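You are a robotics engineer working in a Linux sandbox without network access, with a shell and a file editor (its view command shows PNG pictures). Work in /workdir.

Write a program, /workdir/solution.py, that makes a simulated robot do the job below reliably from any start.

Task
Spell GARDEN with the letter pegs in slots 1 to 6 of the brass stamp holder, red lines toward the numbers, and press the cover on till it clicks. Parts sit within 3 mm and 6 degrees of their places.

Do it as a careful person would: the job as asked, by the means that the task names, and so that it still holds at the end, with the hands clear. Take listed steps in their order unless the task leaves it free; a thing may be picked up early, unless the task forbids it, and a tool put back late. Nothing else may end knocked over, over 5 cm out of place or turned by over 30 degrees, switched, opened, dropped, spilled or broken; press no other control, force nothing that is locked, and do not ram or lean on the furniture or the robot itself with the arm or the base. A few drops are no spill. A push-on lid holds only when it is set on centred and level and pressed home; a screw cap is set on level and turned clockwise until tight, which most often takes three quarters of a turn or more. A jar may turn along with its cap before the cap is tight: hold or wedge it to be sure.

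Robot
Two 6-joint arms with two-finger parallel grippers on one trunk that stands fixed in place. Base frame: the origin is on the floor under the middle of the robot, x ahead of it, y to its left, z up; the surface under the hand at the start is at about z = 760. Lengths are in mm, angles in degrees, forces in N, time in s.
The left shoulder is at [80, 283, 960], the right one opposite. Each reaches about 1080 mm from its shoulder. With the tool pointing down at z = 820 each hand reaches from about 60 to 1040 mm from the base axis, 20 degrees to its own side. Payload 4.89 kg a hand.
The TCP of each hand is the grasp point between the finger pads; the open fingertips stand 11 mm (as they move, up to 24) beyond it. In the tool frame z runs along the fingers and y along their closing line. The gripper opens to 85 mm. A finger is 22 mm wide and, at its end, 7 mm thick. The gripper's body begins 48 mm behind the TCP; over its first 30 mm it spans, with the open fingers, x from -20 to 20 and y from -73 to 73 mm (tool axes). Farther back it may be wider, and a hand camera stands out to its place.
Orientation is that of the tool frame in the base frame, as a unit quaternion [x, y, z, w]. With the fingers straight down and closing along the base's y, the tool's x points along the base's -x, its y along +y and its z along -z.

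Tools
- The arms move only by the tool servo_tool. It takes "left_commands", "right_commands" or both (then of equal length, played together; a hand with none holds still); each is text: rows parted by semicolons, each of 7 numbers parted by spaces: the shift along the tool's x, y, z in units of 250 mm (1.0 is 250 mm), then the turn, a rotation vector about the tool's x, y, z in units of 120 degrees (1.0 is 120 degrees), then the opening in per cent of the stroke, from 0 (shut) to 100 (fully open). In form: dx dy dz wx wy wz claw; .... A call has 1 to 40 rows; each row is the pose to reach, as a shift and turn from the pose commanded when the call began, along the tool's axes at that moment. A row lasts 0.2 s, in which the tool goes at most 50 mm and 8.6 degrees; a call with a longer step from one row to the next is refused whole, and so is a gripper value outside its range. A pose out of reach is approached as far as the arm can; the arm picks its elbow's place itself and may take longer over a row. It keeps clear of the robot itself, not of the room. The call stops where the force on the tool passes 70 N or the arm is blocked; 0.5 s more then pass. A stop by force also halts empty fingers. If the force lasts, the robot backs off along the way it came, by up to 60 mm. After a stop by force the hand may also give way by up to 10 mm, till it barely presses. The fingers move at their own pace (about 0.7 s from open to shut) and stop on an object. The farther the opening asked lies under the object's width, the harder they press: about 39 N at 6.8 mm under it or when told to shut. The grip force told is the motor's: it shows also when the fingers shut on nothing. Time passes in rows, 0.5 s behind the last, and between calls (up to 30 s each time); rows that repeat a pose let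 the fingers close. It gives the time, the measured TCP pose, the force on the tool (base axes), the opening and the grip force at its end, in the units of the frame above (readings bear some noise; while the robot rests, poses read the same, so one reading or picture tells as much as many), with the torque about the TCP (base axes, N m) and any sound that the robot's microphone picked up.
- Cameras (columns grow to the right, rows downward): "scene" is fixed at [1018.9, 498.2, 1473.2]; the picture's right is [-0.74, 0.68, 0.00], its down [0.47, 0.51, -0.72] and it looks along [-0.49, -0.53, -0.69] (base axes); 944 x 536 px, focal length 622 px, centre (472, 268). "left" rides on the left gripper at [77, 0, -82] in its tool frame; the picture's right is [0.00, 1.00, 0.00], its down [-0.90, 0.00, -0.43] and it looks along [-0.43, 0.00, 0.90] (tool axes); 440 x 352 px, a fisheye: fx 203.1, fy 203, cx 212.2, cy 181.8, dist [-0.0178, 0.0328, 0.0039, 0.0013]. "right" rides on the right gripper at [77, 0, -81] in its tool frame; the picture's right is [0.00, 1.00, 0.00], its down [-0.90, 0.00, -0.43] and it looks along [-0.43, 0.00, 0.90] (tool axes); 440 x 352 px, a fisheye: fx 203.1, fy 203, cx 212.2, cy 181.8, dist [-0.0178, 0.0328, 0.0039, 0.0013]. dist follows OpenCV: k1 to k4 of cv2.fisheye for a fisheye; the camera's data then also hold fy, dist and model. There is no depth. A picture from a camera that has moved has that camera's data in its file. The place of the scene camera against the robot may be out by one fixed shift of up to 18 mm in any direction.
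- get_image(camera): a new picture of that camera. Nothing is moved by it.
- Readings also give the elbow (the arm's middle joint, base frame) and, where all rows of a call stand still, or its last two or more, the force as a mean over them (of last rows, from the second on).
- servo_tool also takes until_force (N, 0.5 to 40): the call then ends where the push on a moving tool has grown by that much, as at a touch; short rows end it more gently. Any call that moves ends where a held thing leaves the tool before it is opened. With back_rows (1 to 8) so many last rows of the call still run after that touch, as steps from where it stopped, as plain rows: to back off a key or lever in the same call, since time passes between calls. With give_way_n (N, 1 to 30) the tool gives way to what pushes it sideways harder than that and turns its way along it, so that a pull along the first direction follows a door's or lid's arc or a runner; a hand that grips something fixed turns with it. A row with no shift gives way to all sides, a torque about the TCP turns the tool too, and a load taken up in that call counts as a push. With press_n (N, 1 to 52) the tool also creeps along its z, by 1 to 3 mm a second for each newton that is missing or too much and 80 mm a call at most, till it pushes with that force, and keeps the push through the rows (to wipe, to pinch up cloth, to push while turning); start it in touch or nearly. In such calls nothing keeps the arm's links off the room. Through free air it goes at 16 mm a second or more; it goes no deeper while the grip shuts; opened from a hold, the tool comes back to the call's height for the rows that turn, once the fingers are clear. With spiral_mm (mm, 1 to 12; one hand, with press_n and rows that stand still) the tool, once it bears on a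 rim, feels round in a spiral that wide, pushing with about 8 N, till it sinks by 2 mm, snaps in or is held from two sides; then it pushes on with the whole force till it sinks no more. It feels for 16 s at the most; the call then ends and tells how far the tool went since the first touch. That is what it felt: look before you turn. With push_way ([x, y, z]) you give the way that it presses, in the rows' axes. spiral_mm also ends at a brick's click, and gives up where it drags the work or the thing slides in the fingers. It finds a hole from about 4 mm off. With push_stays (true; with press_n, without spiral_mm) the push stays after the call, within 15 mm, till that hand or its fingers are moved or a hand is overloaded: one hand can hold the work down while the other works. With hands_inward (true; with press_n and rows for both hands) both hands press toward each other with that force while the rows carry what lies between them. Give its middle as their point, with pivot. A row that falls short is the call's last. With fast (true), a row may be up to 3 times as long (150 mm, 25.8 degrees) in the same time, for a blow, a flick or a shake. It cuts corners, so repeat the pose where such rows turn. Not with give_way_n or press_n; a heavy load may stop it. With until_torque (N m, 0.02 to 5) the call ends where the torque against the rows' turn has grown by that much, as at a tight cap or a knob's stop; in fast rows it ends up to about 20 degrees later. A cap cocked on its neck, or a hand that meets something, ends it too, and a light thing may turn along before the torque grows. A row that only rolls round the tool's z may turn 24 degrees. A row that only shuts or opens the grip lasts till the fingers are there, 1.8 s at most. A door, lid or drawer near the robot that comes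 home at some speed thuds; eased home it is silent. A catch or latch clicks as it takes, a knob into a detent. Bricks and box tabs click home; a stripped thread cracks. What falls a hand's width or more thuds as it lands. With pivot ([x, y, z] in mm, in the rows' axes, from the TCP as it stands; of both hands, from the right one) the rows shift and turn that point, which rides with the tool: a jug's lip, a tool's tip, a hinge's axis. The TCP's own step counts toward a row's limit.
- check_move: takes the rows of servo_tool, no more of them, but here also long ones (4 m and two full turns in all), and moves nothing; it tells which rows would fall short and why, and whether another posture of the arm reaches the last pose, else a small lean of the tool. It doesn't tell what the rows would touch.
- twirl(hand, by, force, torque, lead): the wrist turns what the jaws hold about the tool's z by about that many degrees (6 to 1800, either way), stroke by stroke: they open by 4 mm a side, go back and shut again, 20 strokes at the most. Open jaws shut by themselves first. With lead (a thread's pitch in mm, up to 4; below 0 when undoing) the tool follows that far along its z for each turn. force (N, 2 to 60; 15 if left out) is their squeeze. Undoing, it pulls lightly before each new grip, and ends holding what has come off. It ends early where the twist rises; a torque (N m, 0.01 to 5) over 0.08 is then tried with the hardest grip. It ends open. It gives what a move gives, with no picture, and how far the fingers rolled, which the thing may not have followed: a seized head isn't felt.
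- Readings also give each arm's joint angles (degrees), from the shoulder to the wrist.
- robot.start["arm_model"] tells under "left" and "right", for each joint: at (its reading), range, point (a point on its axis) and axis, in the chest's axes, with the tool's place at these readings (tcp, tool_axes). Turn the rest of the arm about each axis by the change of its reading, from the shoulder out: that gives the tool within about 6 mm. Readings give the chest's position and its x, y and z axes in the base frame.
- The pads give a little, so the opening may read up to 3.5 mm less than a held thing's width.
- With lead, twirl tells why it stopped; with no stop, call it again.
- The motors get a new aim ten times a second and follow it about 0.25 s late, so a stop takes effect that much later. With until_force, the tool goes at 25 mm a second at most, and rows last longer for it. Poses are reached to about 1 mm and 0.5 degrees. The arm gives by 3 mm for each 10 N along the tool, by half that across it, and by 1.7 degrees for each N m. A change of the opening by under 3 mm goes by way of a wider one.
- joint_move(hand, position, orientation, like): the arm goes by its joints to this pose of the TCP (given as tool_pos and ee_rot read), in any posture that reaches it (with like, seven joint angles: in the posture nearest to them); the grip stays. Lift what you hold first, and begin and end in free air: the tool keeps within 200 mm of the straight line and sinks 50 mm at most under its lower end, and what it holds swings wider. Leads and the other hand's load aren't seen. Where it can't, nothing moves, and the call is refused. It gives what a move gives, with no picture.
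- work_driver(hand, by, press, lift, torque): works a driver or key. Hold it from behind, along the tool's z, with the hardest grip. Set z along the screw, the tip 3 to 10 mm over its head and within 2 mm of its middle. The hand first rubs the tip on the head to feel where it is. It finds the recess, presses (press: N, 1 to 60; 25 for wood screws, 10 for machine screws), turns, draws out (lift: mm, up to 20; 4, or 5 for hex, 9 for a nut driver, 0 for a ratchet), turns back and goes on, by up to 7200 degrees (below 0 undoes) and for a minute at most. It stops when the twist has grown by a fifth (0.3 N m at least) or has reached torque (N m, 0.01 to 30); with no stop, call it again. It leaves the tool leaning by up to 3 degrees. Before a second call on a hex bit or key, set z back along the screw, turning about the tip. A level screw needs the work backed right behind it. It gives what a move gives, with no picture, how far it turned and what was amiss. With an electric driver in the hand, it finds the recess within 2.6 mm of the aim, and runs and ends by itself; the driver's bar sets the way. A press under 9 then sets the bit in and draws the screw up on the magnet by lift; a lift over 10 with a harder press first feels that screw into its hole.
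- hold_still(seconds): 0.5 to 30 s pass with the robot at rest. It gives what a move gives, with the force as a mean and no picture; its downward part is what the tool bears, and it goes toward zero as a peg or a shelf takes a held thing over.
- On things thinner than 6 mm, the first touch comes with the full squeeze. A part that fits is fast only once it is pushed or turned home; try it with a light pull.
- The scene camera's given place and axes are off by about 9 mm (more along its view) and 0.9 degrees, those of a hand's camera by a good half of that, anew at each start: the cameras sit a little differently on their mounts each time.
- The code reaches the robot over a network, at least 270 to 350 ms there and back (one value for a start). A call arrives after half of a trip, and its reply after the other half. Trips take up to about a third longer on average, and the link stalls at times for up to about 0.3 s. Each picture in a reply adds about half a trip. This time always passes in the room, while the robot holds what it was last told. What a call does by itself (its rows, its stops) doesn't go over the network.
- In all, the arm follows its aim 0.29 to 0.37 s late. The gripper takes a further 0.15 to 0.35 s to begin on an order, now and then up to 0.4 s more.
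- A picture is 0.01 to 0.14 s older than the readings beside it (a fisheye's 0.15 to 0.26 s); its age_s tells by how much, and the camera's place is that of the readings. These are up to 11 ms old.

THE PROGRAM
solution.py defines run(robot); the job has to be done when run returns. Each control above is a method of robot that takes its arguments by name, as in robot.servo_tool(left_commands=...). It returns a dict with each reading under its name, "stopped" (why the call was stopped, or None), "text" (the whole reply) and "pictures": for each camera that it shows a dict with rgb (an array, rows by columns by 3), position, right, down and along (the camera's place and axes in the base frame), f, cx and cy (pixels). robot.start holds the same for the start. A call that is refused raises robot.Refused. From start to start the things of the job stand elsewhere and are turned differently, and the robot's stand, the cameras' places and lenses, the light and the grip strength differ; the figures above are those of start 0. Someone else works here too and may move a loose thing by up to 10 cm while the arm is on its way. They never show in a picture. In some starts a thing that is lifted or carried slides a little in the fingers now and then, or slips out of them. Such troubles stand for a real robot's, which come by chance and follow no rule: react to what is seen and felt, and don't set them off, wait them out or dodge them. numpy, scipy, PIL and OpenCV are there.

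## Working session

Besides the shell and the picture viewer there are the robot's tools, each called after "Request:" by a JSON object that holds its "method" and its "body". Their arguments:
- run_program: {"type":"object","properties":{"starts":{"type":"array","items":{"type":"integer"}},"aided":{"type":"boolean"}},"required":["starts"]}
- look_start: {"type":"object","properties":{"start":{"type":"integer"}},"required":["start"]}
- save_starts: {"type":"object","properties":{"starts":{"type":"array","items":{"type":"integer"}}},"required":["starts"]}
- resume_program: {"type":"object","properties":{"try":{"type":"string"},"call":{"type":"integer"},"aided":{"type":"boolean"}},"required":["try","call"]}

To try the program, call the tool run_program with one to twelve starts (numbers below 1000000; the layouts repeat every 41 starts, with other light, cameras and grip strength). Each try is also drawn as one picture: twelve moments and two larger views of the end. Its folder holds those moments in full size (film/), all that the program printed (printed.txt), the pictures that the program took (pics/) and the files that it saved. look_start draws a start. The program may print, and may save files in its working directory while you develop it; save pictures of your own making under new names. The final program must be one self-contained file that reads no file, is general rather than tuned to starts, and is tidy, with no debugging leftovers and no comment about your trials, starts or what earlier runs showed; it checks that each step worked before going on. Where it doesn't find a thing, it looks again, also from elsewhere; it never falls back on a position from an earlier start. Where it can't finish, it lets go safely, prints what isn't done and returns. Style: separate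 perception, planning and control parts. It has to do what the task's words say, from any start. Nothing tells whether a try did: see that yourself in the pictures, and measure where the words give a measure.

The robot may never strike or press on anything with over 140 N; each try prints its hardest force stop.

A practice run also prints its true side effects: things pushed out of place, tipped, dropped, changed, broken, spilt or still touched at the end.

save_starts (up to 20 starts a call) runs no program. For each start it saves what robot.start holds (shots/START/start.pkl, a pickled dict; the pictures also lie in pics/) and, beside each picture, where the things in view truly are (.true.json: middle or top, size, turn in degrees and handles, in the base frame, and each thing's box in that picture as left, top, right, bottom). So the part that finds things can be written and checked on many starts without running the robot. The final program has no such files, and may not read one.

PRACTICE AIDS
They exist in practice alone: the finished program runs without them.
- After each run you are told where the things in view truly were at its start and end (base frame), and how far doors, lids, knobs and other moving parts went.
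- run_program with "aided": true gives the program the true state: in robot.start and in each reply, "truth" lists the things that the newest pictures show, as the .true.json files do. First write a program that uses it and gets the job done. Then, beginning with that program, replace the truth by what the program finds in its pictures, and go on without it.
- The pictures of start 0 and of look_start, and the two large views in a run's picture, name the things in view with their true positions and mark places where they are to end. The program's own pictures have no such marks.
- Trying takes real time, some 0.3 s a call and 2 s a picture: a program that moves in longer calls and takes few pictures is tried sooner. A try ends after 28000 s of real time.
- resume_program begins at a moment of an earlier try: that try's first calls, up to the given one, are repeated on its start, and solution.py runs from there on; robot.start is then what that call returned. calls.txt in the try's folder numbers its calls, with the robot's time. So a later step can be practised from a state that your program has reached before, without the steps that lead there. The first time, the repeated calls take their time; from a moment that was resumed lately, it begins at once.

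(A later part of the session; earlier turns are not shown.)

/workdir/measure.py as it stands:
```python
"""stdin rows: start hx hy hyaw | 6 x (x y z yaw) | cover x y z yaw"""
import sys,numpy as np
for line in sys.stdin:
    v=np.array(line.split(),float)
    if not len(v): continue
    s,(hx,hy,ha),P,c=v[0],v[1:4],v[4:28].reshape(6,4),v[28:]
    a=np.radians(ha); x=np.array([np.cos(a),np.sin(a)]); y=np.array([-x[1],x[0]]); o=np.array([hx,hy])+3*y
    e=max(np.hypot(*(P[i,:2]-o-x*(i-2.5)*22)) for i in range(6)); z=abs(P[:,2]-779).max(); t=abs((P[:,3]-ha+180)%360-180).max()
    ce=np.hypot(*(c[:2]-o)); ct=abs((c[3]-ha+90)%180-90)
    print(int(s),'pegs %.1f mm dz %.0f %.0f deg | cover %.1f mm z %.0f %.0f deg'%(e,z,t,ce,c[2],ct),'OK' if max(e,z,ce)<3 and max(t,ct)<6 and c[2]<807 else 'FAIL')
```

```bash
cd /workdir && cat parts/b_shapes.py
```

```text
# ======================================================================================
# Shapes of the things and of the hand
# ======================================================================================

NOMINAL_TABLE = 760.0
BOARD_HEIGHT = 8.0

# Peg: origin in the middle of the letter face, x the way of reading, z out of the face.
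PEG_LENGTH, HEAD_LENGTH = 37.0, 18.0
HEAD_SIZE = (21.0, 26.0)
PEG = Boxes.spanning((-10.5, 10.5, -13, 13, -HEAD_LENGTH, 0), (-9, 9, -11, 11, -PEG_LENGTH, -HEAD_LENGTH))
PEG_MIDDLE = np.array([0.0, 0.0, -PEG_LENGTH / 2])
RED_LINE = np.array([0.0, -9.5, 0.0])
RED_STRIPE = Boxes.spanning((-7, 7, -10.5, -8.5, -1, 0))
RED_FOOT = np.array([0.0, 0.0, -PEG_LENGTH])
GLYPH_MIDDLE, GLYPH_HEIGHT, GLYPH_STROKE = 1.95, 15.9, 2.6
GLYPHS = {
    "G": [[(2.4, 3.9), (2.2, 5.6), (1.2, 6.7), (-1.3, 6.7), (-2.4, 5.2), (-2.4, -5.2), (-1.5, -6.8), (1.2, -6.8),
           (2.3, -5.3)], [(2.3, -8), (2.3, -0.2), (1.4, -0.2)]],
    "A": [[(-2.8, -8), (-1.1, 8)], [(2.8, -8), (1.1, 8)], [(-2, -4.2), (2, -4.2)]],
    "R": [[(-2.4, -8), (-2.4, 8)], [(-2.4, 6.8), (1.4, 6.8), (2.3, 5.7), (2.3, 2.5), (1.1, 0.8), (-2.4, 0.8)],
          [(1.1, 0.8), (2.2, -1.4), (2.3, -8)]],
    "D": [[(-2.4, -8), (-2.4, 8)], [(-2.4, 6.9), (0.8, 6.9), (2.4, 5.2), (2.4, -5), (0.8, -6.9), (-2.4, -6.9)]],
    "E": [[(-1.8, -8), (-1.8, 8)], [(-1.8, 6.8), (1.8, 6.8)], [(-1.8, 0.3), (1.3, 0.3)], [(-1.8, -6.8), (1.8, -6.8)]],
    "N": [[(-2.6, -8), (-2.6, 8)], [(-2.3, 8), (2.3, -8)], [(2.6, -8), (2.6, 8)]],
    "S": [[(2.3, 4.6), (2, 5.9), (0.8, 6.8), (-0.9, 6.8), (-2.1, 5.6), (-2.2, 3), (2.2, -2), (2.3, -5.3), (1.2, -6.8),
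           (-1, -6.8), (-2.3, -5.5), (-2.3, -3.4)]],
    "T": [[(-2.3, 6.7), (2.3, 6.7)], [(0, 6.7), (0, -8)]],
    "B": [[(-2.5, -8), (-2.5, 8)], [(-2.5, 6.9), (1, 6.9), (2.2, 5.8), (2.1, 2.7), (1.1, 0.9), (-2.5, 0.9)],
          [(1.1, 0.9), (2.5, -1.5), (2.5, -5.3), (0.9, -6.9), (-2.5, -6.9)]],
}

# Holder: origin on the top face in the middle of the slots, x from slot 1 to 6, numbers at -y.
HOLDER_HEIGHT, SLOT_PITCH, SEATED_HEIGHT = 20.0, 22.0, 18.0
HOLDER = Boxes.spanning((-88, 88, -28, 22, -HOLDER_HEIGHT, 0), (-81, -74, -3.5, 3.5, 0, 15), (74, 81, -3.5, 3.5, 0, 15))

# Cover: origin on the top of the plate under the knob, x along the plate.
PLATE_HEIGHT, KNOB_RADIUS, FOOT_RADIUS = 24.0, 12.0, 6.5
KNOB_RINGS = [(11.8, 12.5), (11.8, 22.0), (9.0, 24.8), (0.0, 26.0)]  # radius and height
KNOB, FEET = np.array([0.0, 0.0, 16.5]), grid((-77.5, 77.5), [0], [-19])
COVER = Boxes.spanning((-87, 87, -17, 17, -4, 0), (-12, 12, -12, 12, 0, 26),
                       (-84, -71, -6.5, 6.5, -PLATE_HEIGHT, -4), (71, 84, -6.5, 6.5, -PLATE_HEIGHT, -4))


def seat(slot):
    """The pose of a seated peg in the holder's frame; slots count from 0."""
    return Pose([(slot - 2.5) * SLOT_PITCH, 0, SEATED_HEIGHT])


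def fingertip(opening):
    """How far the fingertips stand beyond the TCP: the fingers swing on links."""
    return np.sqrt(57.5 ** 2 - (opening / 2 - 5.5) ** 2) - 33.0


@lru_cache(maxsize=None)
def hand(opening):
    """The gripper with its camera in the tool frame; the first four boxes are the fingers."""
    tip, pad = fingertip(opening), opening / 2
    fingers = [(-11, 11, pad, pad + 7.5, tip - 40, tip), (-8, 8, pad + 7, pad + 14, tip - 40, tip - 6)]
    links = [(-20, 20, pad, pad + 33, tip - 62, tip - 38)]
    mirrored = [(x0, x1, s * y0, s * y1, z0, z1) for x0, x1, y0, y1, z0, z1 in fingers + links for s in (-1, 1)]
    return Boxes.spanning(*mirrored, (-20, 20, -73, 73, -90, -48), (-38, 38, -45, 45, -230, -78),
                          (-56, -28, -20, 20, -112, -72), (30, 95, -16, 16, -112, -66))
```

Request:
{"method": "run_program", "body": {"starts": [3036,3037,3038,3039,3040,3041,3042,3043,3044,3045,3046,3047]}}

```text
start 3036: the program ran to its end; ended at 491 s after 190 calls; force stops 0; side effects: none; picture: runs/058_start3036/film.png
truly, at the start (base frame, mm): stamp holder middle [657.0, 85.0, 777.0], turned -73.0 degrees; letter g peg middle [726.0, 341.0, 786.0], turned 7.0 degrees; letter a peg middle [540.0, 309.0, 786.0], turned -144.0 degrees; letter r peg middle [539.0, -29.0, 778.0], turned 25.0 degrees; letter d peg middle [548.0, 250.0, 786.0], turned -51.0 degrees; letter e peg middle [698.0, 174.0, 773.0], turned -171.0 degrees; letter n peg middle [569.0, -251.0, 786.0], turned 83.0 degrees; clear cover middle [694.0, -251.0, 789.0], turned -32.0 degrees; letter t peg middle [626.0, 370.0, 786.0], turned -14.0 degrees; letter s peg middle [683.0, 328.0, 786.0], turned 167.0 degrees; first letter board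 middle [626.0, 338.0, 764.0], turned -98.0 degrees; letter b peg middle [553.0, -155.0, 786.0], turned 83.0 degrees; second letter board middle [607.0, -165.0, 764.0], turned -100.0 degrees; square acrylic block middle [802.0, -72.0, 770.0], turned -77.0 degrees; long lettering stamp middle [802.0, -72.0, 764.0], turned 103.0 degrees
truly, at the end (base frame, mm): stamp holder middle [656.0, 85.0, 777.0], turned -73.0 degrees; letter g peg middle [642.0, 138.0, 779.0], turned -73.0 degrees; letter a peg middle [649.0, 117.0, 779.0], turned -72.0 degrees; letter r peg middle [656.0, 96.0, 779.0], turned -72.0 degrees; letter d peg middle [662.0, 75.0, 779.0], turned -73.0 degrees; letter e peg middle [668.0, 54.0, 779.0], turned -72.0 degrees; letter n peg middle [675.0, 33.0, 779.0], turned -73.0 degrees; clear cover middle [659.0, 86.0, 805.0], turned -73.0 degrees; letter t peg middle [626.0, 370.0, 786.0], turned -14.0 degrees; first letter board middle [626.0, 338.0, 764.0], turned -98.0 degrees; letter s peg middle [683.0, 328.0, 786.0], turned 167.0 degrees; white tag middle [790.0, -510.0, 760.0], turned -96.0 degrees; letter b peg middle [553.0, -156.0, 786.0], turned 83.0 degrees; second letter board middle [607.0, -165.0, 764.0], turned -100.0 degrees; heat tool switch middle [910.0, -521.0, 820.0], slid to 0.0 (shut 0.0, open 12.0)
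truly, parts that move: heat tool switch slides from 0 (shut) to 12 (open) mm: 0 at the start, 0 to 0 on the way, 0 at the end
GARDEN is set and the cover has clicked on.

start 3037: the program ran to its end; ended at 598 s after 232 calls; force stops 0; side effects: none; picture: runs/058_start3037/film.png
truly, at the start (base frame, mm): stamp holder middle [629.0, 54.0, 777.0], turned -80.0 degrees; letter g peg middle [577.0, 248.0, 786.0], turned -176.0 degrees; letter a peg middle [731.0, 224.0, 786.0], turned 60.0 degrees; letter r peg middle [752.0, -248.0, 770.0], turned 2.0 degrees; letter d peg middle [603.0, 365.0, 786.0], turned 86.0 degrees; letter e peg middle [516.0, 159.0, 778.0], turned -150.0 degrees; letter n peg middle [589.0, -313.0, 770.0], turned 68.0 degrees; clear cover middle [629.0, -75.0, 793.0], turned 0.0 degrees; letter t peg middle [623.0, 317.0, 786.0], turned -1.0 degrees; letter b peg middle [559.0, -159.0, 786.0], turned 85.0 degrees; second letter board middle [613.0, -167.0, 764.0], turned -98.0 degrees; letter s peg middle [689.0, 289.0, 786.0], turned -180.0 degrees; first letter board middle [631.0, 285.0, 764.0], turned -85.0 degrees; ink pad lid middle [864.0, -228.0, 766.0], turned -4.0 degrees; square acrylic block middle [802.0, -122.0, 770.0], turned -77.0 degrees; long lettering stamp middle [802.0, -122.0, 764.0], turned 103.0 degrees
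truly, at the end (base frame, mm): stamp holder middle [629.0, 54.0, 777.0], turned -80.0 degrees; letter g peg middle [622.0, 108.0, 779.0], turned -80.0 degrees; letter a peg middle [627.0, 87.0, 779.0], turned -80.0 degrees; letter r peg middle [630.0, 65.0, 779.0], turned -80.0 degrees; letter d peg middle [634.0, 43.0, 779.0], turned -80.0 degrees; letter e peg middle [638.0, 22.0, 779.0], turned -80.0 degrees; letter n peg middle [642.0, 0.0, 779.0], turned -80.0 degrees; clear cover middle [632.0, 55.0, 805.0], turned -79.0 degrees; letter t peg middle [623.0, 317.0, 786.0], turned -1.0 degrees; first letter board middle [631.0, 285.0, 764.0], turned -85.0 degrees; letter s peg middle [689.0, 289.0, 786.0], turned -180.0 degrees; white tag middle [790.0, -560.0, 760.0], turned -96.0 degrees; letter b peg middle [559.0, -159.0, 786.0], turned 85.0 degrees; second letter board middle [613.0, -167.0, 764.0], turned -98.0 degrees; heat tool switch middle [910.0, -571.0, 820.0], slid to 0.0 (shut 0.0, open 12.0)
truly, parts that move: heat tool switch slides from 0 (shut) to 12 (open) mm: 0 at the start, 0 to 0 on the way, 0 at the end
set_letter: the peg is not where it was
GARDEN is set and the cover has clicked on.

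start 3038: the program ran to its end; ended at 474 s after 195 calls; force stops 0; side effects: none; picture: runs/058_start3038/film.png
truly, at the start (base frame, mm): stamp holder middle [622.0, -52.0, 777.0], turned -32.0 degrees; letter g peg middle [526.0, 120.0, 786.0], turned 46.0 degrees; letter a peg middle [668.0, 111.0, 786.0], turned 120.0 degrees; letter r peg middle [745.0, -366.0, 778.0], turned 71.0 degrees; letter d peg middle [572.0, 197.0, 786.0], turned 54.0 degrees; letter e peg middle [634.0, 277.0, 786.0], turned 8.0 degrees; letter n peg middle [480.0, -233.0, 773.0], turned 91.0 degrees; clear cover middle [663.0, -282.0, 793.0], turned -70.0 degrees; letter t peg middle [627.0, 212.0, 786.0], turned -26.0 degrees; letter s peg middle [675.0, 158.0, 786.0], turned 155.0 degrees; first letter board middle [621.0, 180.0, 764.0], turned -110.0 degrees; letter b peg middle [575.0, -290.0, 786.0], turned 93.0 degrees; second letter board middle [630.0, -290.0, 764.0], turned -90.0 degrees; square acrylic block middle [802.0, -222.0, 770.0], turned -77.0 degrees; long lettering stamp middle [802.0, -222.0, 764.0], turned 103.0 degrees; ink pad lid middle [864.0, -328.0, 766.0], turned -4.0 degrees
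truly, at the end (base frame, mm): stamp holder middle [622.0, -52.0, 777.0], turned -32.0 degrees; letter g peg middle [577.0, -21.0, 779.0], turned -32.0 degrees; letter a peg middle [596.0, -32.0, 779.0], turned -32.0 degrees; letter r peg middle [615.0, -44.0, 779.0], turned -32.0 degrees; letter d peg middle [634.0, -56.0, 779.0], turned -32.0 degrees; letter e peg middle [652.0, -67.0, 779.0], turned -32.0 degrees; letter n peg middle [670.0, -79.0, 779.0], turned -32.0 degrees; clear cover middle [624.0, -50.0, 805.0], turned -32.0 degrees; letter b peg middle [575.0, -290.0, 786.0], turned 93.0 degrees; second letter board middle [630.0, -290.0, 764.0], turned -90.0 degrees; white tag middle [790.0, -660.0, 760.0], turned -96.0 degrees; letter t peg middle [627.0, 212.0, 786.0], turned -26.0 degrees; first letter board middle [621.0, 180.0, 764.0], turned -110.0 degrees
set_letter: the peg is not where it was
GARDEN is set and the cover has clicked on.

start 3039: the program ran to its end; ended at 456 s after 192 calls; force stops 0; side effects: none; picture: runs/058_start3039/film.png
truly, at the start (base frame, mm): stamp holder middle [626.0, 80.0, 777.0], turned -168.0 degrees; letter g peg middle [730.0, 366.0, 786.0], turned -154.0 degrees; letter a peg middle [629.0, 289.0, 786.0], turned 95.0 degrees; letter r peg middle [610.0, -156.0, 786.0], turned -142.0 degrees; letter d peg middle [508.0, 163.0, 773.0], turned 164.0 degrees; letter e peg middle [632.0, 381.0, 786.0], turned -5.0 degrees; letter n peg middle [523.0, -118.0, 786.0], turned 3.0 degrees; clear cover middle [643.0, -272.0, 789.0], turned 94.0 degrees; letter t peg middle [625.0, 339.0, 786.0], turned -11.0 degrees; letter b peg middle [554.0, -212.0, 786.0], turned 106.0 degrees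; letter s peg middle [685.0, 300.0, 786.0], turned 170.0 degrees; second letter board middle [607.0, -200.0, 764.0], turned -77.0 degrees; first letter board middle [628.0, 307.0, 764.0], turned -95.0 degrees; square acrylic block middle [802.0, -122.0, 770.0], turned -77.0 degrees; long lettering stamp middle [802.0, -122.0, 764.0], turned 103.0 degrees; ink pad lid middle [864.0, -228.0, 766.0], turned -4.0 degrees
truly, at the end (base frame, mm): stamp holder middle [626.0, 80.0, 777.0], turned -168.0 degrees; letter g peg middle [680.0, 88.0, 779.0], turned -169.0 degrees; letter a peg middle [659.0, 84.0, 779.0], turned -168.0 degrees; letter r peg middle [637.0, 80.0, 779.0], turned -168.0 degrees; letter d peg middle [616.0, 74.0, 779.0], turned -168.0 degrees; letter e peg middle [594.0, 70.0, 779.0], turned -168.0 degrees; letter n peg middle [573.0, 66.0, 779.0], turned -168.0 degrees; clear cover middle [627.0, 77.0, 805.0], turned 12.0 degrees; letter t peg middle [625.0, 339.0, 786.0], turned -11.0 degrees; first letter board middle [628.0, 307.0, 764.0], turned -95.0 degrees; letter s peg middle [685.0, 300.0, 786.0], turned 170.0 degrees; white tag middle [790.0, -560.0, 760.0], turned -96.0 degrees; letter b peg middle [554.0, -212.0, 786.0], turned 106.0 degrees; second letter board middle [607.0, -200.0, 764.0], turned -77.0 degrees; heat tool switch middle [910.0, -571.0, 820.0], slid to 0.0 (shut 0.0, open 12.0)
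truly, parts that move: heat tool switch slides from 0 (shut) to 12 (open) mm: 0 at the start, 0 to 0 on the way, 0 at the end
GARDEN is set and the cover has clicked on.

start 3040: the program ran to its end; ended at 517 s after 213 calls; force stops 0; side effects: none; picture: runs/058_start3040/film.png
truly, at the start (base frame, mm): stamp holder middle [677.0, -46.0, 777.0], turned 146.0 degrees; letter g peg middle [799.0, 290.0, 771.0], turned 7.0 degrees; letter a peg middle [757.0, 114.0, 778.0], turned -124.0 degrees; letter r peg middle [541.0, -173.0, 770.0], turned -179.0 degrees; letter d peg middle [663.0, 334.0, 786.0], turned 143.0 degrees; letter e peg middle [749.0, 307.0, 786.0], turned 102.0 degrees; letter n peg middle [712.0, -210.0, 786.0], turned 105.0 degrees; clear cover middle [755.0, -337.0, 789.0], turned -41.0 degrees; letter t peg middle [664.0, 293.0, 786.0], turned -1.0 degrees; letter s peg middle [730.0, 265.0, 786.0], turned -180.0 degrees; first letter board middle [672.0, 261.0, 764.0], turned -85.0 degrees; letter b peg middle [624.0, -261.0, 786.0], turned 93.0 degrees; second letter board middle [679.0, -261.0, 764.0], turned -90.0 degrees; square acrylic block middle [852.0, -172.0, 770.0], turned -77.0 degrees; long lettering stamp middle [852.0, -172.0, 764.0], turned 103.0 degrees; pink ledger card middle [916.0, 33.0, 763.0], turned -82.0 degrees
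truly, at the end (base frame, mm): stamp holder middle [710.0, 18.0, 777.0], turned 150.0 degrees; letter g peg middle [757.0, -13.0, 779.0], turned 150.0 degrees; letter a peg middle [737.0, -1.0, 779.0], turned 150.0 degrees; letter r peg middle [718.0, 10.0, 779.0], turned 150.0 degrees; letter d peg middle [699.0, 21.0, 779.0], turned 150.0 degrees; letter e peg middle [680.0, 32.0, 779.0], turned 150.0 degrees; letter n peg middle [661.0, 43.0, 779.0], turned 150.0 degrees; clear cover middle [709.0, 15.0, 805.0], turned -30.0 degrees; letter t peg middle [664.0, 293.0, 786.0], turned -1.0 degrees; letter b peg middle [624.0, -261.0, 786.0], turned 93.0 degrees; first letter board middle [672.0, 261.0, 764.0], turned -85.0 degrees; second letter board middle [679.0, -261.0, 764.0], turned -90.0 degrees; letter s peg middle [730.0, 265.0, 786.0], turned -180.0 degrees; white tag middle [840.0, -610.0, 760.0], turned -96.0 degrees
GARDEN is set and the cover has clicked on.

start 3041: the program ran to its end; ended at 549 s after 228 calls; force stops 0; side effects: none; picture: runs/058_start3041/film.png
truly, at the start (base frame, mm): stamp holder middle [683.0, -79.0, 777.0], turned 52.0 degrees; letter g peg middle [616.0, 246.0, 786.0], turned 17.0 degrees; letter a peg middle [753.0, 97.0, 786.0], turned -122.0 degrees; letter r peg middle [575.0, -250.0, 786.0], turned 30.0 degrees; letter d peg middle [615.0, 122.0, 786.0], turned -143.0 degrees; letter e peg middle [794.0, 213.0, 786.0], turned -27.0 degrees; letter n peg middle [766.0, -337.0, 786.0], turned -34.0 degrees; clear cover middle [720.0, -299.0, 793.0], turned -89.0 degrees; letter b peg middle [620.0, -301.0, 786.0], turned 94.0 degrees; second letter board middle [675.0, -299.0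, 764.0], turned -89.0 degrees; letter t peg middle [690.0, 195.0, 786.0], turned -10.0 degrees; first letter board middle [693.0, 163.0, 764.0], turned -94.0 degrees; letter s peg middle [750.0, 156.0, 786.0], turned 171.0 degrees; square acrylic block middle [852.0, -222.0, 770.0], turned -77.0 degrees; long lettering stamp middle [852.0, -222.0, 764.0], turned 103.0 degrees; ink pad lid middle [914.0, -328.0, 766.0], turned -4.0 degrees
truly, at the end (base frame, mm): stamp holder middle [683.0, -79.0, 777.0], turned 52.0 degrees; letter g peg middle [647.0, -122.0, 779.0], turned 53.0 degrees; letter a peg middle [661.0, -104.0, 779.0], turned 52.0 degrees; letter r peg middle [674.0, -86.0, 779.0], turned 52.0 degrees; letter d peg middle [688.0, -69.0, 779.0], turned 53.0 degrees; letter e peg middle [701.0, -52.0, 779.0], turned 52.0 degrees; letter n peg middle [714.0, -34.0, 779.0], turned 52.0 degrees; clear cover middle [681.0, -78.0, 805.0], turned -128.0 degrees; letter b peg middle [620.0, -301.0, 786.0], turned 94.0 degrees; second letter board middle [675.0, -299.0, 764.0], turned -89.0 degrees; white tag middle [840.0, -660.0, 760.0], turned -96.0 degrees; letter t peg middle [690.0, 195.0, 786.0], turned -10.0 degrees
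truly, parts that move: heat tool switch slides from 0 (shut) to 12 (open) mm: 0 at the start, 0 to 0 on the way, 0 at the end
set_letter: the left hand lost what it held
set_letter: the left hand lost what it held
GARDEN is set and the cover has clicked on.

start 3042: the program ran to its end; ended at 534 s after 219 calls; force stops 0; side effects: none; picture: runs/058_start3042/film.png
truly, at the start (base frame, mm): stamp holder middle [631.0, 106.0, 777.0], turned 36.0 degrees; letter g peg middle [603.0, 475.0, 786.0], turned -48.0 degrees; letter a peg middle [582.0, 344.0, 786.0], turned 28.0 degrees; letter r peg middle [519.0, -181.0, 786.0], turned 71.0 degrees; letter d peg middle [547.0, 511.0, 773.0], turned -11.0 degrees; letter e peg middle [633.0, 288.0, 786.0], turned -37.0 degrees; letter n peg middle [587.0, -240.0, 770.0], turned -117.0 degrees; clear cover middle [698.0, -144.0, 789.0], turned 9.0 degrees; letter b peg middle [560.0, -98.0, 786.0], turned 92.0 degrees; second letter board middle [615.0, -99.0, 764.0], turned -91.0 degrees; letter t peg middle [607.0, 413.0, 786.0], turned -4.0 degrees; letter s peg middle [672.0, 382.0, 786.0], turned 177.0 degrees; first letter board middle [613.0, 382.0, 764.0], turned -88.0 degrees; square acrylic block middle [802.0, -22.0, 770.0], turned -77.0 degrees; long lettering stamp middle [802.0, -22.0, 764.0], turned 103.0 degrees; ink pad lid middle [864.0, -128.0, 766.0], turned -4.0 degrees
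truly, at the end (base frame, mm): stamp holder middle [629.0, 184.0, 777.0], turned 37.0 degrees; letter g peg middle [583.0, 154.0, 779.0], turned 37.0 degrees; letter a peg middle [601.0, 167.0, 779.0], turned 38.0 degrees; letter r peg middle [619.0, 180.0, 779.0], turned 37.0 degrees; letter d peg middle [636.0, 193.0, 779.0], turned 37.0 degrees; letter e peg middle [654.0, 206.0, 779.0], turned 37.0 degrees; letter n peg middle [671.0, 220.0, 779.0], turned 37.0 degrees; clear cover middle [627.0, 186.0, 805.0], turned 37.0 degrees; letter t peg middle [607.0, 413.0, 786.0], turned -4.0 degrees; first letter board middle [613.0, 382.0, 764.0], turned -88.0 degrees; letter s peg middle [672.0, 382.0, 786.0], turned 177.0 degrees; white tag middle [790.0, -460.0, 760.0], turned -96.0 degrees; heat tool switch middle [910.0, -471.0, 820.0], slid to 0.0 (shut 0.0, open 12.0)
truly, parts that move: heat tool switch slides from 0 (shut) to 12 (open) mm: 0 at the start, 0 to 0 on the way, 0 at the end
GARDEN is set and the cover has clicked on.

start 3043: the program ran to its end; ended at 457 s after 185 calls; force stops 0; side effects: none; picture: runs/058_start3043/film.png
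truly, at the start (base frame, mm): stamp holder middle [632.0, 140.0, 777.0], turned 13.0 degrees; letter g peg middle [608.0, 326.0, 786.0], turned 77.0 degrees; letter a peg middle [547.0, 430.0, 786.0], turned -19.0 degrees; letter r peg middle [515.0, -41.0, 786.0], turned 99.0 degrees; letter d peg middle [622.0, 362.0, 786.0], turned 0.0 degrees; letter e peg middle [650.0, 445.0, 786.0], turned -120.0 degrees; letter n peg middle [670.0, -21.0, 786.0], turned 108.0 degrees; clear cover middle [657.0, -148.0, 789.0], turned 116.0 degrees; letter b peg middle [559.0, -106.0, 786.0], turned 94.0 degrees; letter t peg middle [633.0, 408.0, 786.0], turned -19.0 degrees; second letter board middle [614.0, -105.0, 764.0], turned -89.0 degrees; first letter board middle [631.0, 376.0, 764.0], turned -103.0 degrees; letter s peg middle [687.0, 361.0, 786.0], turned 162.0 degrees; square acrylic block middle [802.0, -21.0, 770.0], turned -77.0 degrees; long lettering stamp middle [802.0, -21.0, 764.0], turned 103.0 degrees; ink pad lid middle [864.0, -128.0, 766.0], turned -4.0 degrees
truly, at the end (base frame, mm): stamp holder middle [632.0, 140.0, 777.0], turned 13.0 degrees; letter g peg middle [578.0, 131.0, 779.0], turned 13.0 degrees; letter a peg middle [600.0, 136.0, 779.0], turned 13.0 degrees; letter r peg middle [621.0, 140.0, 779.0], turned 13.0 degrees; letter d peg middle [642.0, 145.0, 779.0], turned 13.0 degrees; letter e peg middle [664.0, 151.0, 779.0], turned 13.0 degrees; letter n peg middle [685.0, 155.0, 779.0], turned 13.0 degrees; clear cover middle [632.0, 143.0, 805.0], turned -167.0 degrees; letter t peg middle [633.0, 408.0, 786.0], turned -19.0 degrees; first letter board middle [631.0, 376.0, 764.0], turned -103.0 degrees; letter s peg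 middle [687.0, 361.0, 786.0], turned 162.0 degrees; white tag middle [790.0, -460.0, 760.0], turned -96.0 degrees; heat tool switch middle [910.0, -471.0, 820.0], slid to 0.0 (shut 0.0, open 12.0)
truly, parts that move: heat tool switch slides from 0 (shut) to 12 (open) mm: 0 at the start, 0 to 0 on the way, 0 at the end
set_letter: the peg is not where it was
GARDEN is set and the cover has clicked on.

start 3044: the program ran to its end; ended at 734 s after 268 calls; force stops 0; side effects: none; picture: runs/058_start3044/film.png
truly, at the start (base frame, mm): stamp holder middle [667.0, -63.0, 777.0], turned -77.0 degrees; letter g peg middle [691.0, 66.0, 778.0], turned -84.0 degrees; letter a peg middle [655.0, 281.0, 786.0], turned -104.0 degrees; letter r peg middle [562.0, -146.0, 770.0], turned 81.0 degrees; letter d peg middle [744.0, 145.0, 778.0], turned 41.0 degrees; letter e peg middle [598.0, 329.0, 770.0], turned 129.0 degrees; letter n peg middle [483.0, -273.0, 773.0], turned -87.0 degrees; clear cover middle [702.0, -352.0, 789.0], turned -7.0 degrees; letter b peg middle [575.0, -290.0, 786.0], turned 93.0 degrees; letter t peg middle [604.0, 201.0, 786.0], turned 10.0 degrees; letter s peg middle [673.0, 186.0, 786.0], turned -169.0 degrees; second letter board middle [630.0, -290.0, 764.0], turned -90.0 degrees; first letter board middle [617.0, 171.0, 764.0], turned -74.0 degrees; square acrylic block middle [802.0, -222.0, 770.0], turned -77.0 degrees; long lettering stamp middle [802.0, -222.0, 764.0], turned 103.0 degrees; ink pad lid middle [864.0, -328.0, 766.0], turned -4.0 degrees
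truly, at the end (base frame, mm): stamp holder middle [667.0, -62.0, 777.0], turned -79.0 degrees; letter g peg middle [659.0, -8.0, 779.0], turned -79.0 degrees; letter a peg middle [663.0, -29.0, 779.0], turned -80.0 degrees; letter r peg middle [668.0, -51.0, 779.0], turned -79.0 degrees; letter d peg middle [672.0, -73.0, 779.0], turned -78.0 degrees; letter e peg middle [676.0, -94.0, 779.0], turned -79.0 degrees; letter n peg middle [681.0, -116.0, 779.0], turned -79.0 degrees; clear cover middle [670.0, -62.0, 805.0], turned -79.0 degrees; letter b peg middle [575.0, -290.0, 786.0], turned 93.0 degrees; second letter board middle [630.0, -290.0, 764.0], turned -90.0 degrees; white tag middle [790.0, -660.0, 760.0], turned -96.0 degrees; letter t peg middle [604.0, 201.0, 786.0], turned 10.0 degrees; letter s peg middle [674.0, 186.0, 786.0], turned -169.0 degrees; first letter board middle [617.0, 171.0, 764.0], turned -74.0 degrees
set_letter: the right hand lost what it held
set_letter: the peg is not as it was read
GARDEN is set and the cover has clicked on.

start 3045: the program ran to its end; ended at 464 s after 186 calls; force stops 0; side effects: none; picture: runs/058_start3045/film.png
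truly, at the start (base frame, mm): stamp holder middle [647.0, 30.0, 777.0], turned -49.0 degrees; letter g peg middle [515.0, 235.0, 778.0], turned 11.0 degrees; letter a peg middle [723.0, 183.0, 786.0], turned -140.0 degrees; letter r peg middle [593.0, -296.0, 786.0], turned -63.0 degrees; letter d peg middle [656.0, 222.0, 786.0], turned 41.0 degrees; letter e peg middle [540.0, 171.0, 786.0], turned 159.0 degrees; letter n peg middle [610.0, -168.0, 786.0], turned -19.0 degrees; clear cover middle [653.0, -304.0, 789.0], turned 82.0 degrees; letter b peg middle [550.0, -197.0, 786.0], turned 83.0 degrees; letter t peg middle [625.0, 302.0, 786.0], turned -6.0 degrees; second letter board middle [604.0, -206.0, 764.0], turned -100.0 degrees; letter s peg middle [688.0, 268.0, 786.0], turned 175.0 degrees; first letter board middle [630.0, 270.0, 764.0], turned -90.0 degrees; square acrylic block middle [802.0, -122.0, 770.0], turned -77.0 degrees; long lettering stamp middle [802.0, -122.0, 764.0], turned 103.0 degrees; ink pad lid middle [864.0, -228.0, 766.0], turned -4.0 degrees
truly, at the end (base frame, mm): stamp holder middle [647.0, 30.0, 777.0], turned -49.0 degrees; letter g peg middle [613.0, 74.0, 779.0], turned -49.0 degrees; letter a peg middle [628.0, 57.0, 779.0], turned -49.0 degrees; letter r peg middle [642.0, 40.0, 779.0], turned -49.0 degrees; letter d peg middle [656.0, 24.0, 779.0], turned -49.0 degrees; letter e peg middle [671.0, 7.0, 779.0], turned -49.0 degrees; letter n peg middle [685.0, -10.0, 779.0], turned -50.0 degrees; clear cover middle [649.0, 32.0, 805.0], turned 131.0 degrees; letter t peg middle [625.0, 302.0, 786.0], turned -6.0 degrees; first letter board middle [630.0, 270.0, 764.0], turned -90.0 degrees; white tag middle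 [790.0, -560.0, 760.0], turned -96.0 degrees; letter s peg middle [688.0, 268.0, 786.0], turned 175.0 degrees; letter b peg middle [550.0, -197.0, 786.0], turned 83.0 degrees; second letter board middle [604.0, -206.0, 764.0], turned -100.0 degrees; heat tool switch middle [910.0, -571.0, 820.0], slid to 0.0 (shut 0.0, open 12.0)
truly, parts that move: heat tool switch slides from 0 (shut) to 12 (open) mm: 0 at the start, 0 to 0 on the way, 0 at the end
set_letter: the peg is not where it was
GARDEN is set and the cover has clicked on.

start 3046: the program ran to its end; ended at 452 s after 186 calls; force stops 0; side effects: none; picture: runs/058_start3046/film.png
truly, at the start (base frame, mm): stamp holder middle [638.0, 167.0, 777.0], turned 25.0 degrees; letter g peg middle [561.0, 518.0, 773.0], turned -33.0 degrees; letter a peg middle [692.0, 328.0, 786.0], turned -95.0 degrees; letter r peg middle [521.0, -31.0, 786.0], turned 180.0 degrees; letter d peg middle [551.0, 291.0, 786.0], turned 81.0 degrees; letter e peg middle [621.0, 335.0, 786.0], turned 57.0 degrees; letter n peg middle [520.0, -152.0, 786.0], turned 34.0 degrees; clear cover middle [653.0, -188.0, 789.0], turned 103.0 degrees; letter t peg middle [608.0, 401.0, 786.0], turned 0.0 degrees; first letter board middle [617.0, 370.0, 764.0], turned -84.0 degrees; letter s peg middle [674.0, 374.0, 786.0], turned -179.0 degrees; letter b peg middle [563.0, -71.0, 786.0], turned 92.0 degrees; second letter board middle [618.0, -72.0, 764.0], turned -91.0 degrees; square acrylic block middle [802.0, -22.0, 770.0], turned -77.0 degrees; long lettering stamp middle [802.0, -22.0, 764.0], turned 103.0 degrees; ink pad lid middle [864.0, -128.0, 766.0], turned -4.0 degrees
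truly, at the end (base frame, mm): stamp holder middle [638.0, 167.0, 777.0], turned 25.0 degrees; letter g peg middle [587.0, 147.0, 779.0], turned 24.0 degrees; letter a peg middle [607.0, 156.0, 779.0], turned 24.0 degrees; letter r peg middle [626.0, 165.0, 779.0], turned 25.0 degrees; letter d peg middle [647.0, 174.0, 779.0], turned 24.0 degrees; letter e peg middle [666.0, 183.0, 779.0], turned 24.0 degrees; letter n peg middle [686.0, 193.0, 779.0], turned 24.0 degrees; clear cover middle [636.0, 170.0, 805.0], turned 25.0 degrees; letter t peg middle [608.0, 401.0, 786.0], turned 0.0 degrees; first letter board middle [617.0, 370.0, 764.0], turned -84.0 degrees; letter s peg middle [674.0, 374.0, 786.0], turned -179.0 degrees; white tag middle [790.0, -460.0, 760.0], turned -96.0 degrees
truly, parts that move: heat tool switch slides from 0 (shut) to 12 (open) mm: 0 at the start, 0 to 0 on the way, 0 at the end
GARDEN is set and the cover has clicked on.

start 3047: the program ran to its end; ended at 552 s after 218 calls; force stops 0; side effects: none; picture: runs/058_start3047/film.png
truly, at the start (base frame, mm): stamp holder middle [624.0, 72.0, 777.0], turned -28.0 degrees; letter g peg middle [716.0, 244.0, 786.0], turned -67.0 degrees; letter a peg middle [477.0, 305.0, 770.0], turned -4.0 degrees; letter r peg middle [534.0, -107.0, 786.0], turned -146.0 degrees; letter d peg middle [569.0, 299.0, 786.0], turned -169.0 degrees; letter e peg middle [555.0, 471.0, 770.0], turned 78.0 degrees; letter n peg middle [649.0, -92.0, 786.0], turned -165.0 degrees; clear cover middle [651.0, -237.0, 789.0], turned 111.0 degrees; letter b peg middle [569.0, -156.0, 786.0], turned 96.0 degrees; second letter board middle [624.0, -154.0, 764.0], turned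 -87.0 degrees; letter t peg middle [621.0, 348.0, 786.0], turned -2.0 degrees; letter s peg middle [686.0, 319.0, 786.0], turned 179.0 degrees; first letter board middle [628.0, 316.0, 764.0], turned -86.0 degrees; square acrylic block middle [802.0, -72.0, 770.0], turned -77.0 degrees; long lettering stamp middle [802.0, -72.0, 764.0], turned 103.0 degrees; ink pad lid middle [864.0, -178.0, 766.0], turned -4.0 degrees
truly, at the end (base frame, mm): stamp holder middle [625.0, 70.0, 777.0], turned -27.0 degrees; letter g peg middle [577.0, 98.0, 779.0], turned -27.0 degrees; letter a peg middle [597.0, 88.0, 779.0], turned -27.0 degrees; letter r peg middle [617.0, 77.0, 779.0], turned -27.0 degrees; letter d peg middle [636.0, 68.0, 779.0], turned -27.0 degrees; letter e peg middle [656.0, 57.0, 779.0], turned -27.0 degrees; letter n peg middle [675.0, 47.0, 779.0], turned -27.0 degrees; clear cover middle [626.0, 73.0, 805.0], turned 153.0 degrees; letter t peg middle [621.0, 348.0, 786.0], turned -2.0 degrees; first letter board middle [628.0, 316.0, 764.0], turned -86.0 degrees; letter s peg middle [686.0, 319.0, 786.0], turned 179.0 degrees; white tag middle [790.0, -510.0, 760.0], turned -96.0 degrees; letter b peg middle [569.0, -156.0, 786.0], turned 96.0 degrees; heat tool switch middle [910.0, -521.0, 820.0], slid to 0.0 (shut 0.0, open 12.0)
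truly, parts that move: heat tool switch slides from 0 (shut) to 12 (open) mm: 0 at the start, 0 to 0 on the way, 0 at the end
set_letter: the peg is not where it was
GARDEN is set and the cover has clicked on.
```

```bash
cd /workdir && cat > tmp/end_058.txt <<'E'
3036 656 85 -73  642 138 779 -73  649 117 779 -72  656 96 779 -72  662 75 779 -73  668 54 779 -72  675 33 779 -73  659 86 805 -73
3037 629 54 -80  622 108 779 -80  627 87 779 -80  630 65 779 -80  634 43 779 -80  638 22 779 -80  642 0 779 -80  632 55 805 -79
3038 622 -52 -32  577 -21 779 -32  596 -32 779 -32  615 -44 779 -32  634 -56 779 -32  652 -67 779 -32  670 -79 779 -32  624 -50 805 -32
3039 626 80 -168  680 88 779 -169  659 84 779 -168  637 80 779 -168  616 74 779 -168  594 70 779 -168  573 66 779 -168  627 77 805 12
3040 710 18 150  757 -13 779 150  737 -1 779 150  718 10 779 150  699 21 779 150  680 32 779 150  661 43 779 150  709 15 805 -30
3041 683 -79 52  647 -122 779 53  661 -104 779 52  674 -86 779 52  688 -69 779 53  701 -52 779 52  714 -34 779 52  681 -78 805 -128
3042 629 184 37  583 154 779 37  601 167 779 38  619 180 779 37  636 193 779 37  654 206 779 37  671 220 779 37  627 186 805 37
3043 632 140 13  578 131 779 13  600 136 779 13  621 140 779 13  642 145 779 13  664 151 779 13  685 155 779 13  632 143 805 -167
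3044 667 -62 -79  659 -8 779 -79  663 -29 779 -80  668 -51 779 -79  672 -73 779 -78  676 -94 779 -79  681 -116 779 -79  670 -62 805 -79
3045 647 30 -49  613 74 779 -49  628 57 779 -49  642 40 779 -49  656 24 779 -49  671 7 779 -49  685 -10 779 -50  649 32 805 131
3046 638 167 25  587 147 779 24  607 156 779 24  626 165 779 25  647 174 779 24  666 183 779 24  686 193 779 24  636 170 805 25
3047 625 70 -27  577 98 779 -27  597 88 779 -27  617 77 779 -27  636 68 779 -27  656 57 779 -27  675 47 779 -27  626 73 805 153
E
python measure.py < tmp/end_058.txt
```

```text
3036 pegs 0.9 mm dz 0 1 deg | cover 0.2 mm z 805 0 deg OK
3037 pegs 0.8 mm dz 0 0 deg | cover 0.5 mm z 805 1 deg OK
3038 pegs 1.3 mm dz 0 0 deg | cover 0.7 mm z 805 0 deg OK
3039 pegs 0.8 mm dz 0 1 deg | cover 0.4 mm z 805 0 deg OK
3040 pegs 1.3 mm dz 0 0 deg | cover 0.6 mm z 805 0 deg OK
3041 pegs 1.5 mm dz 0 1 deg | cover 0.9 mm z 805 0 deg OK
3042 pegs 0.8 mm dz 0 1 deg | cover 0.4 mm z 805 0 deg OK
3043 pegs 1.0 mm dz 0 0 deg | cover 0.7 mm z 805 0 deg OK
3044 pegs 0.8 mm dz 0 1 deg | cover 0.6 mm z 805 0 deg OK
3045 pegs 0.6 mm dz 0 1 deg | cover 0.3 mm z 805 0 deg OK
3046 pegs 0.9 mm dz 0 1 deg | cover 0.8 mm z 805 0 deg OK
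3047 pegs 0.8 mm dz 0 0 deg | cover 0.5 mm z 805 0 deg OK
```

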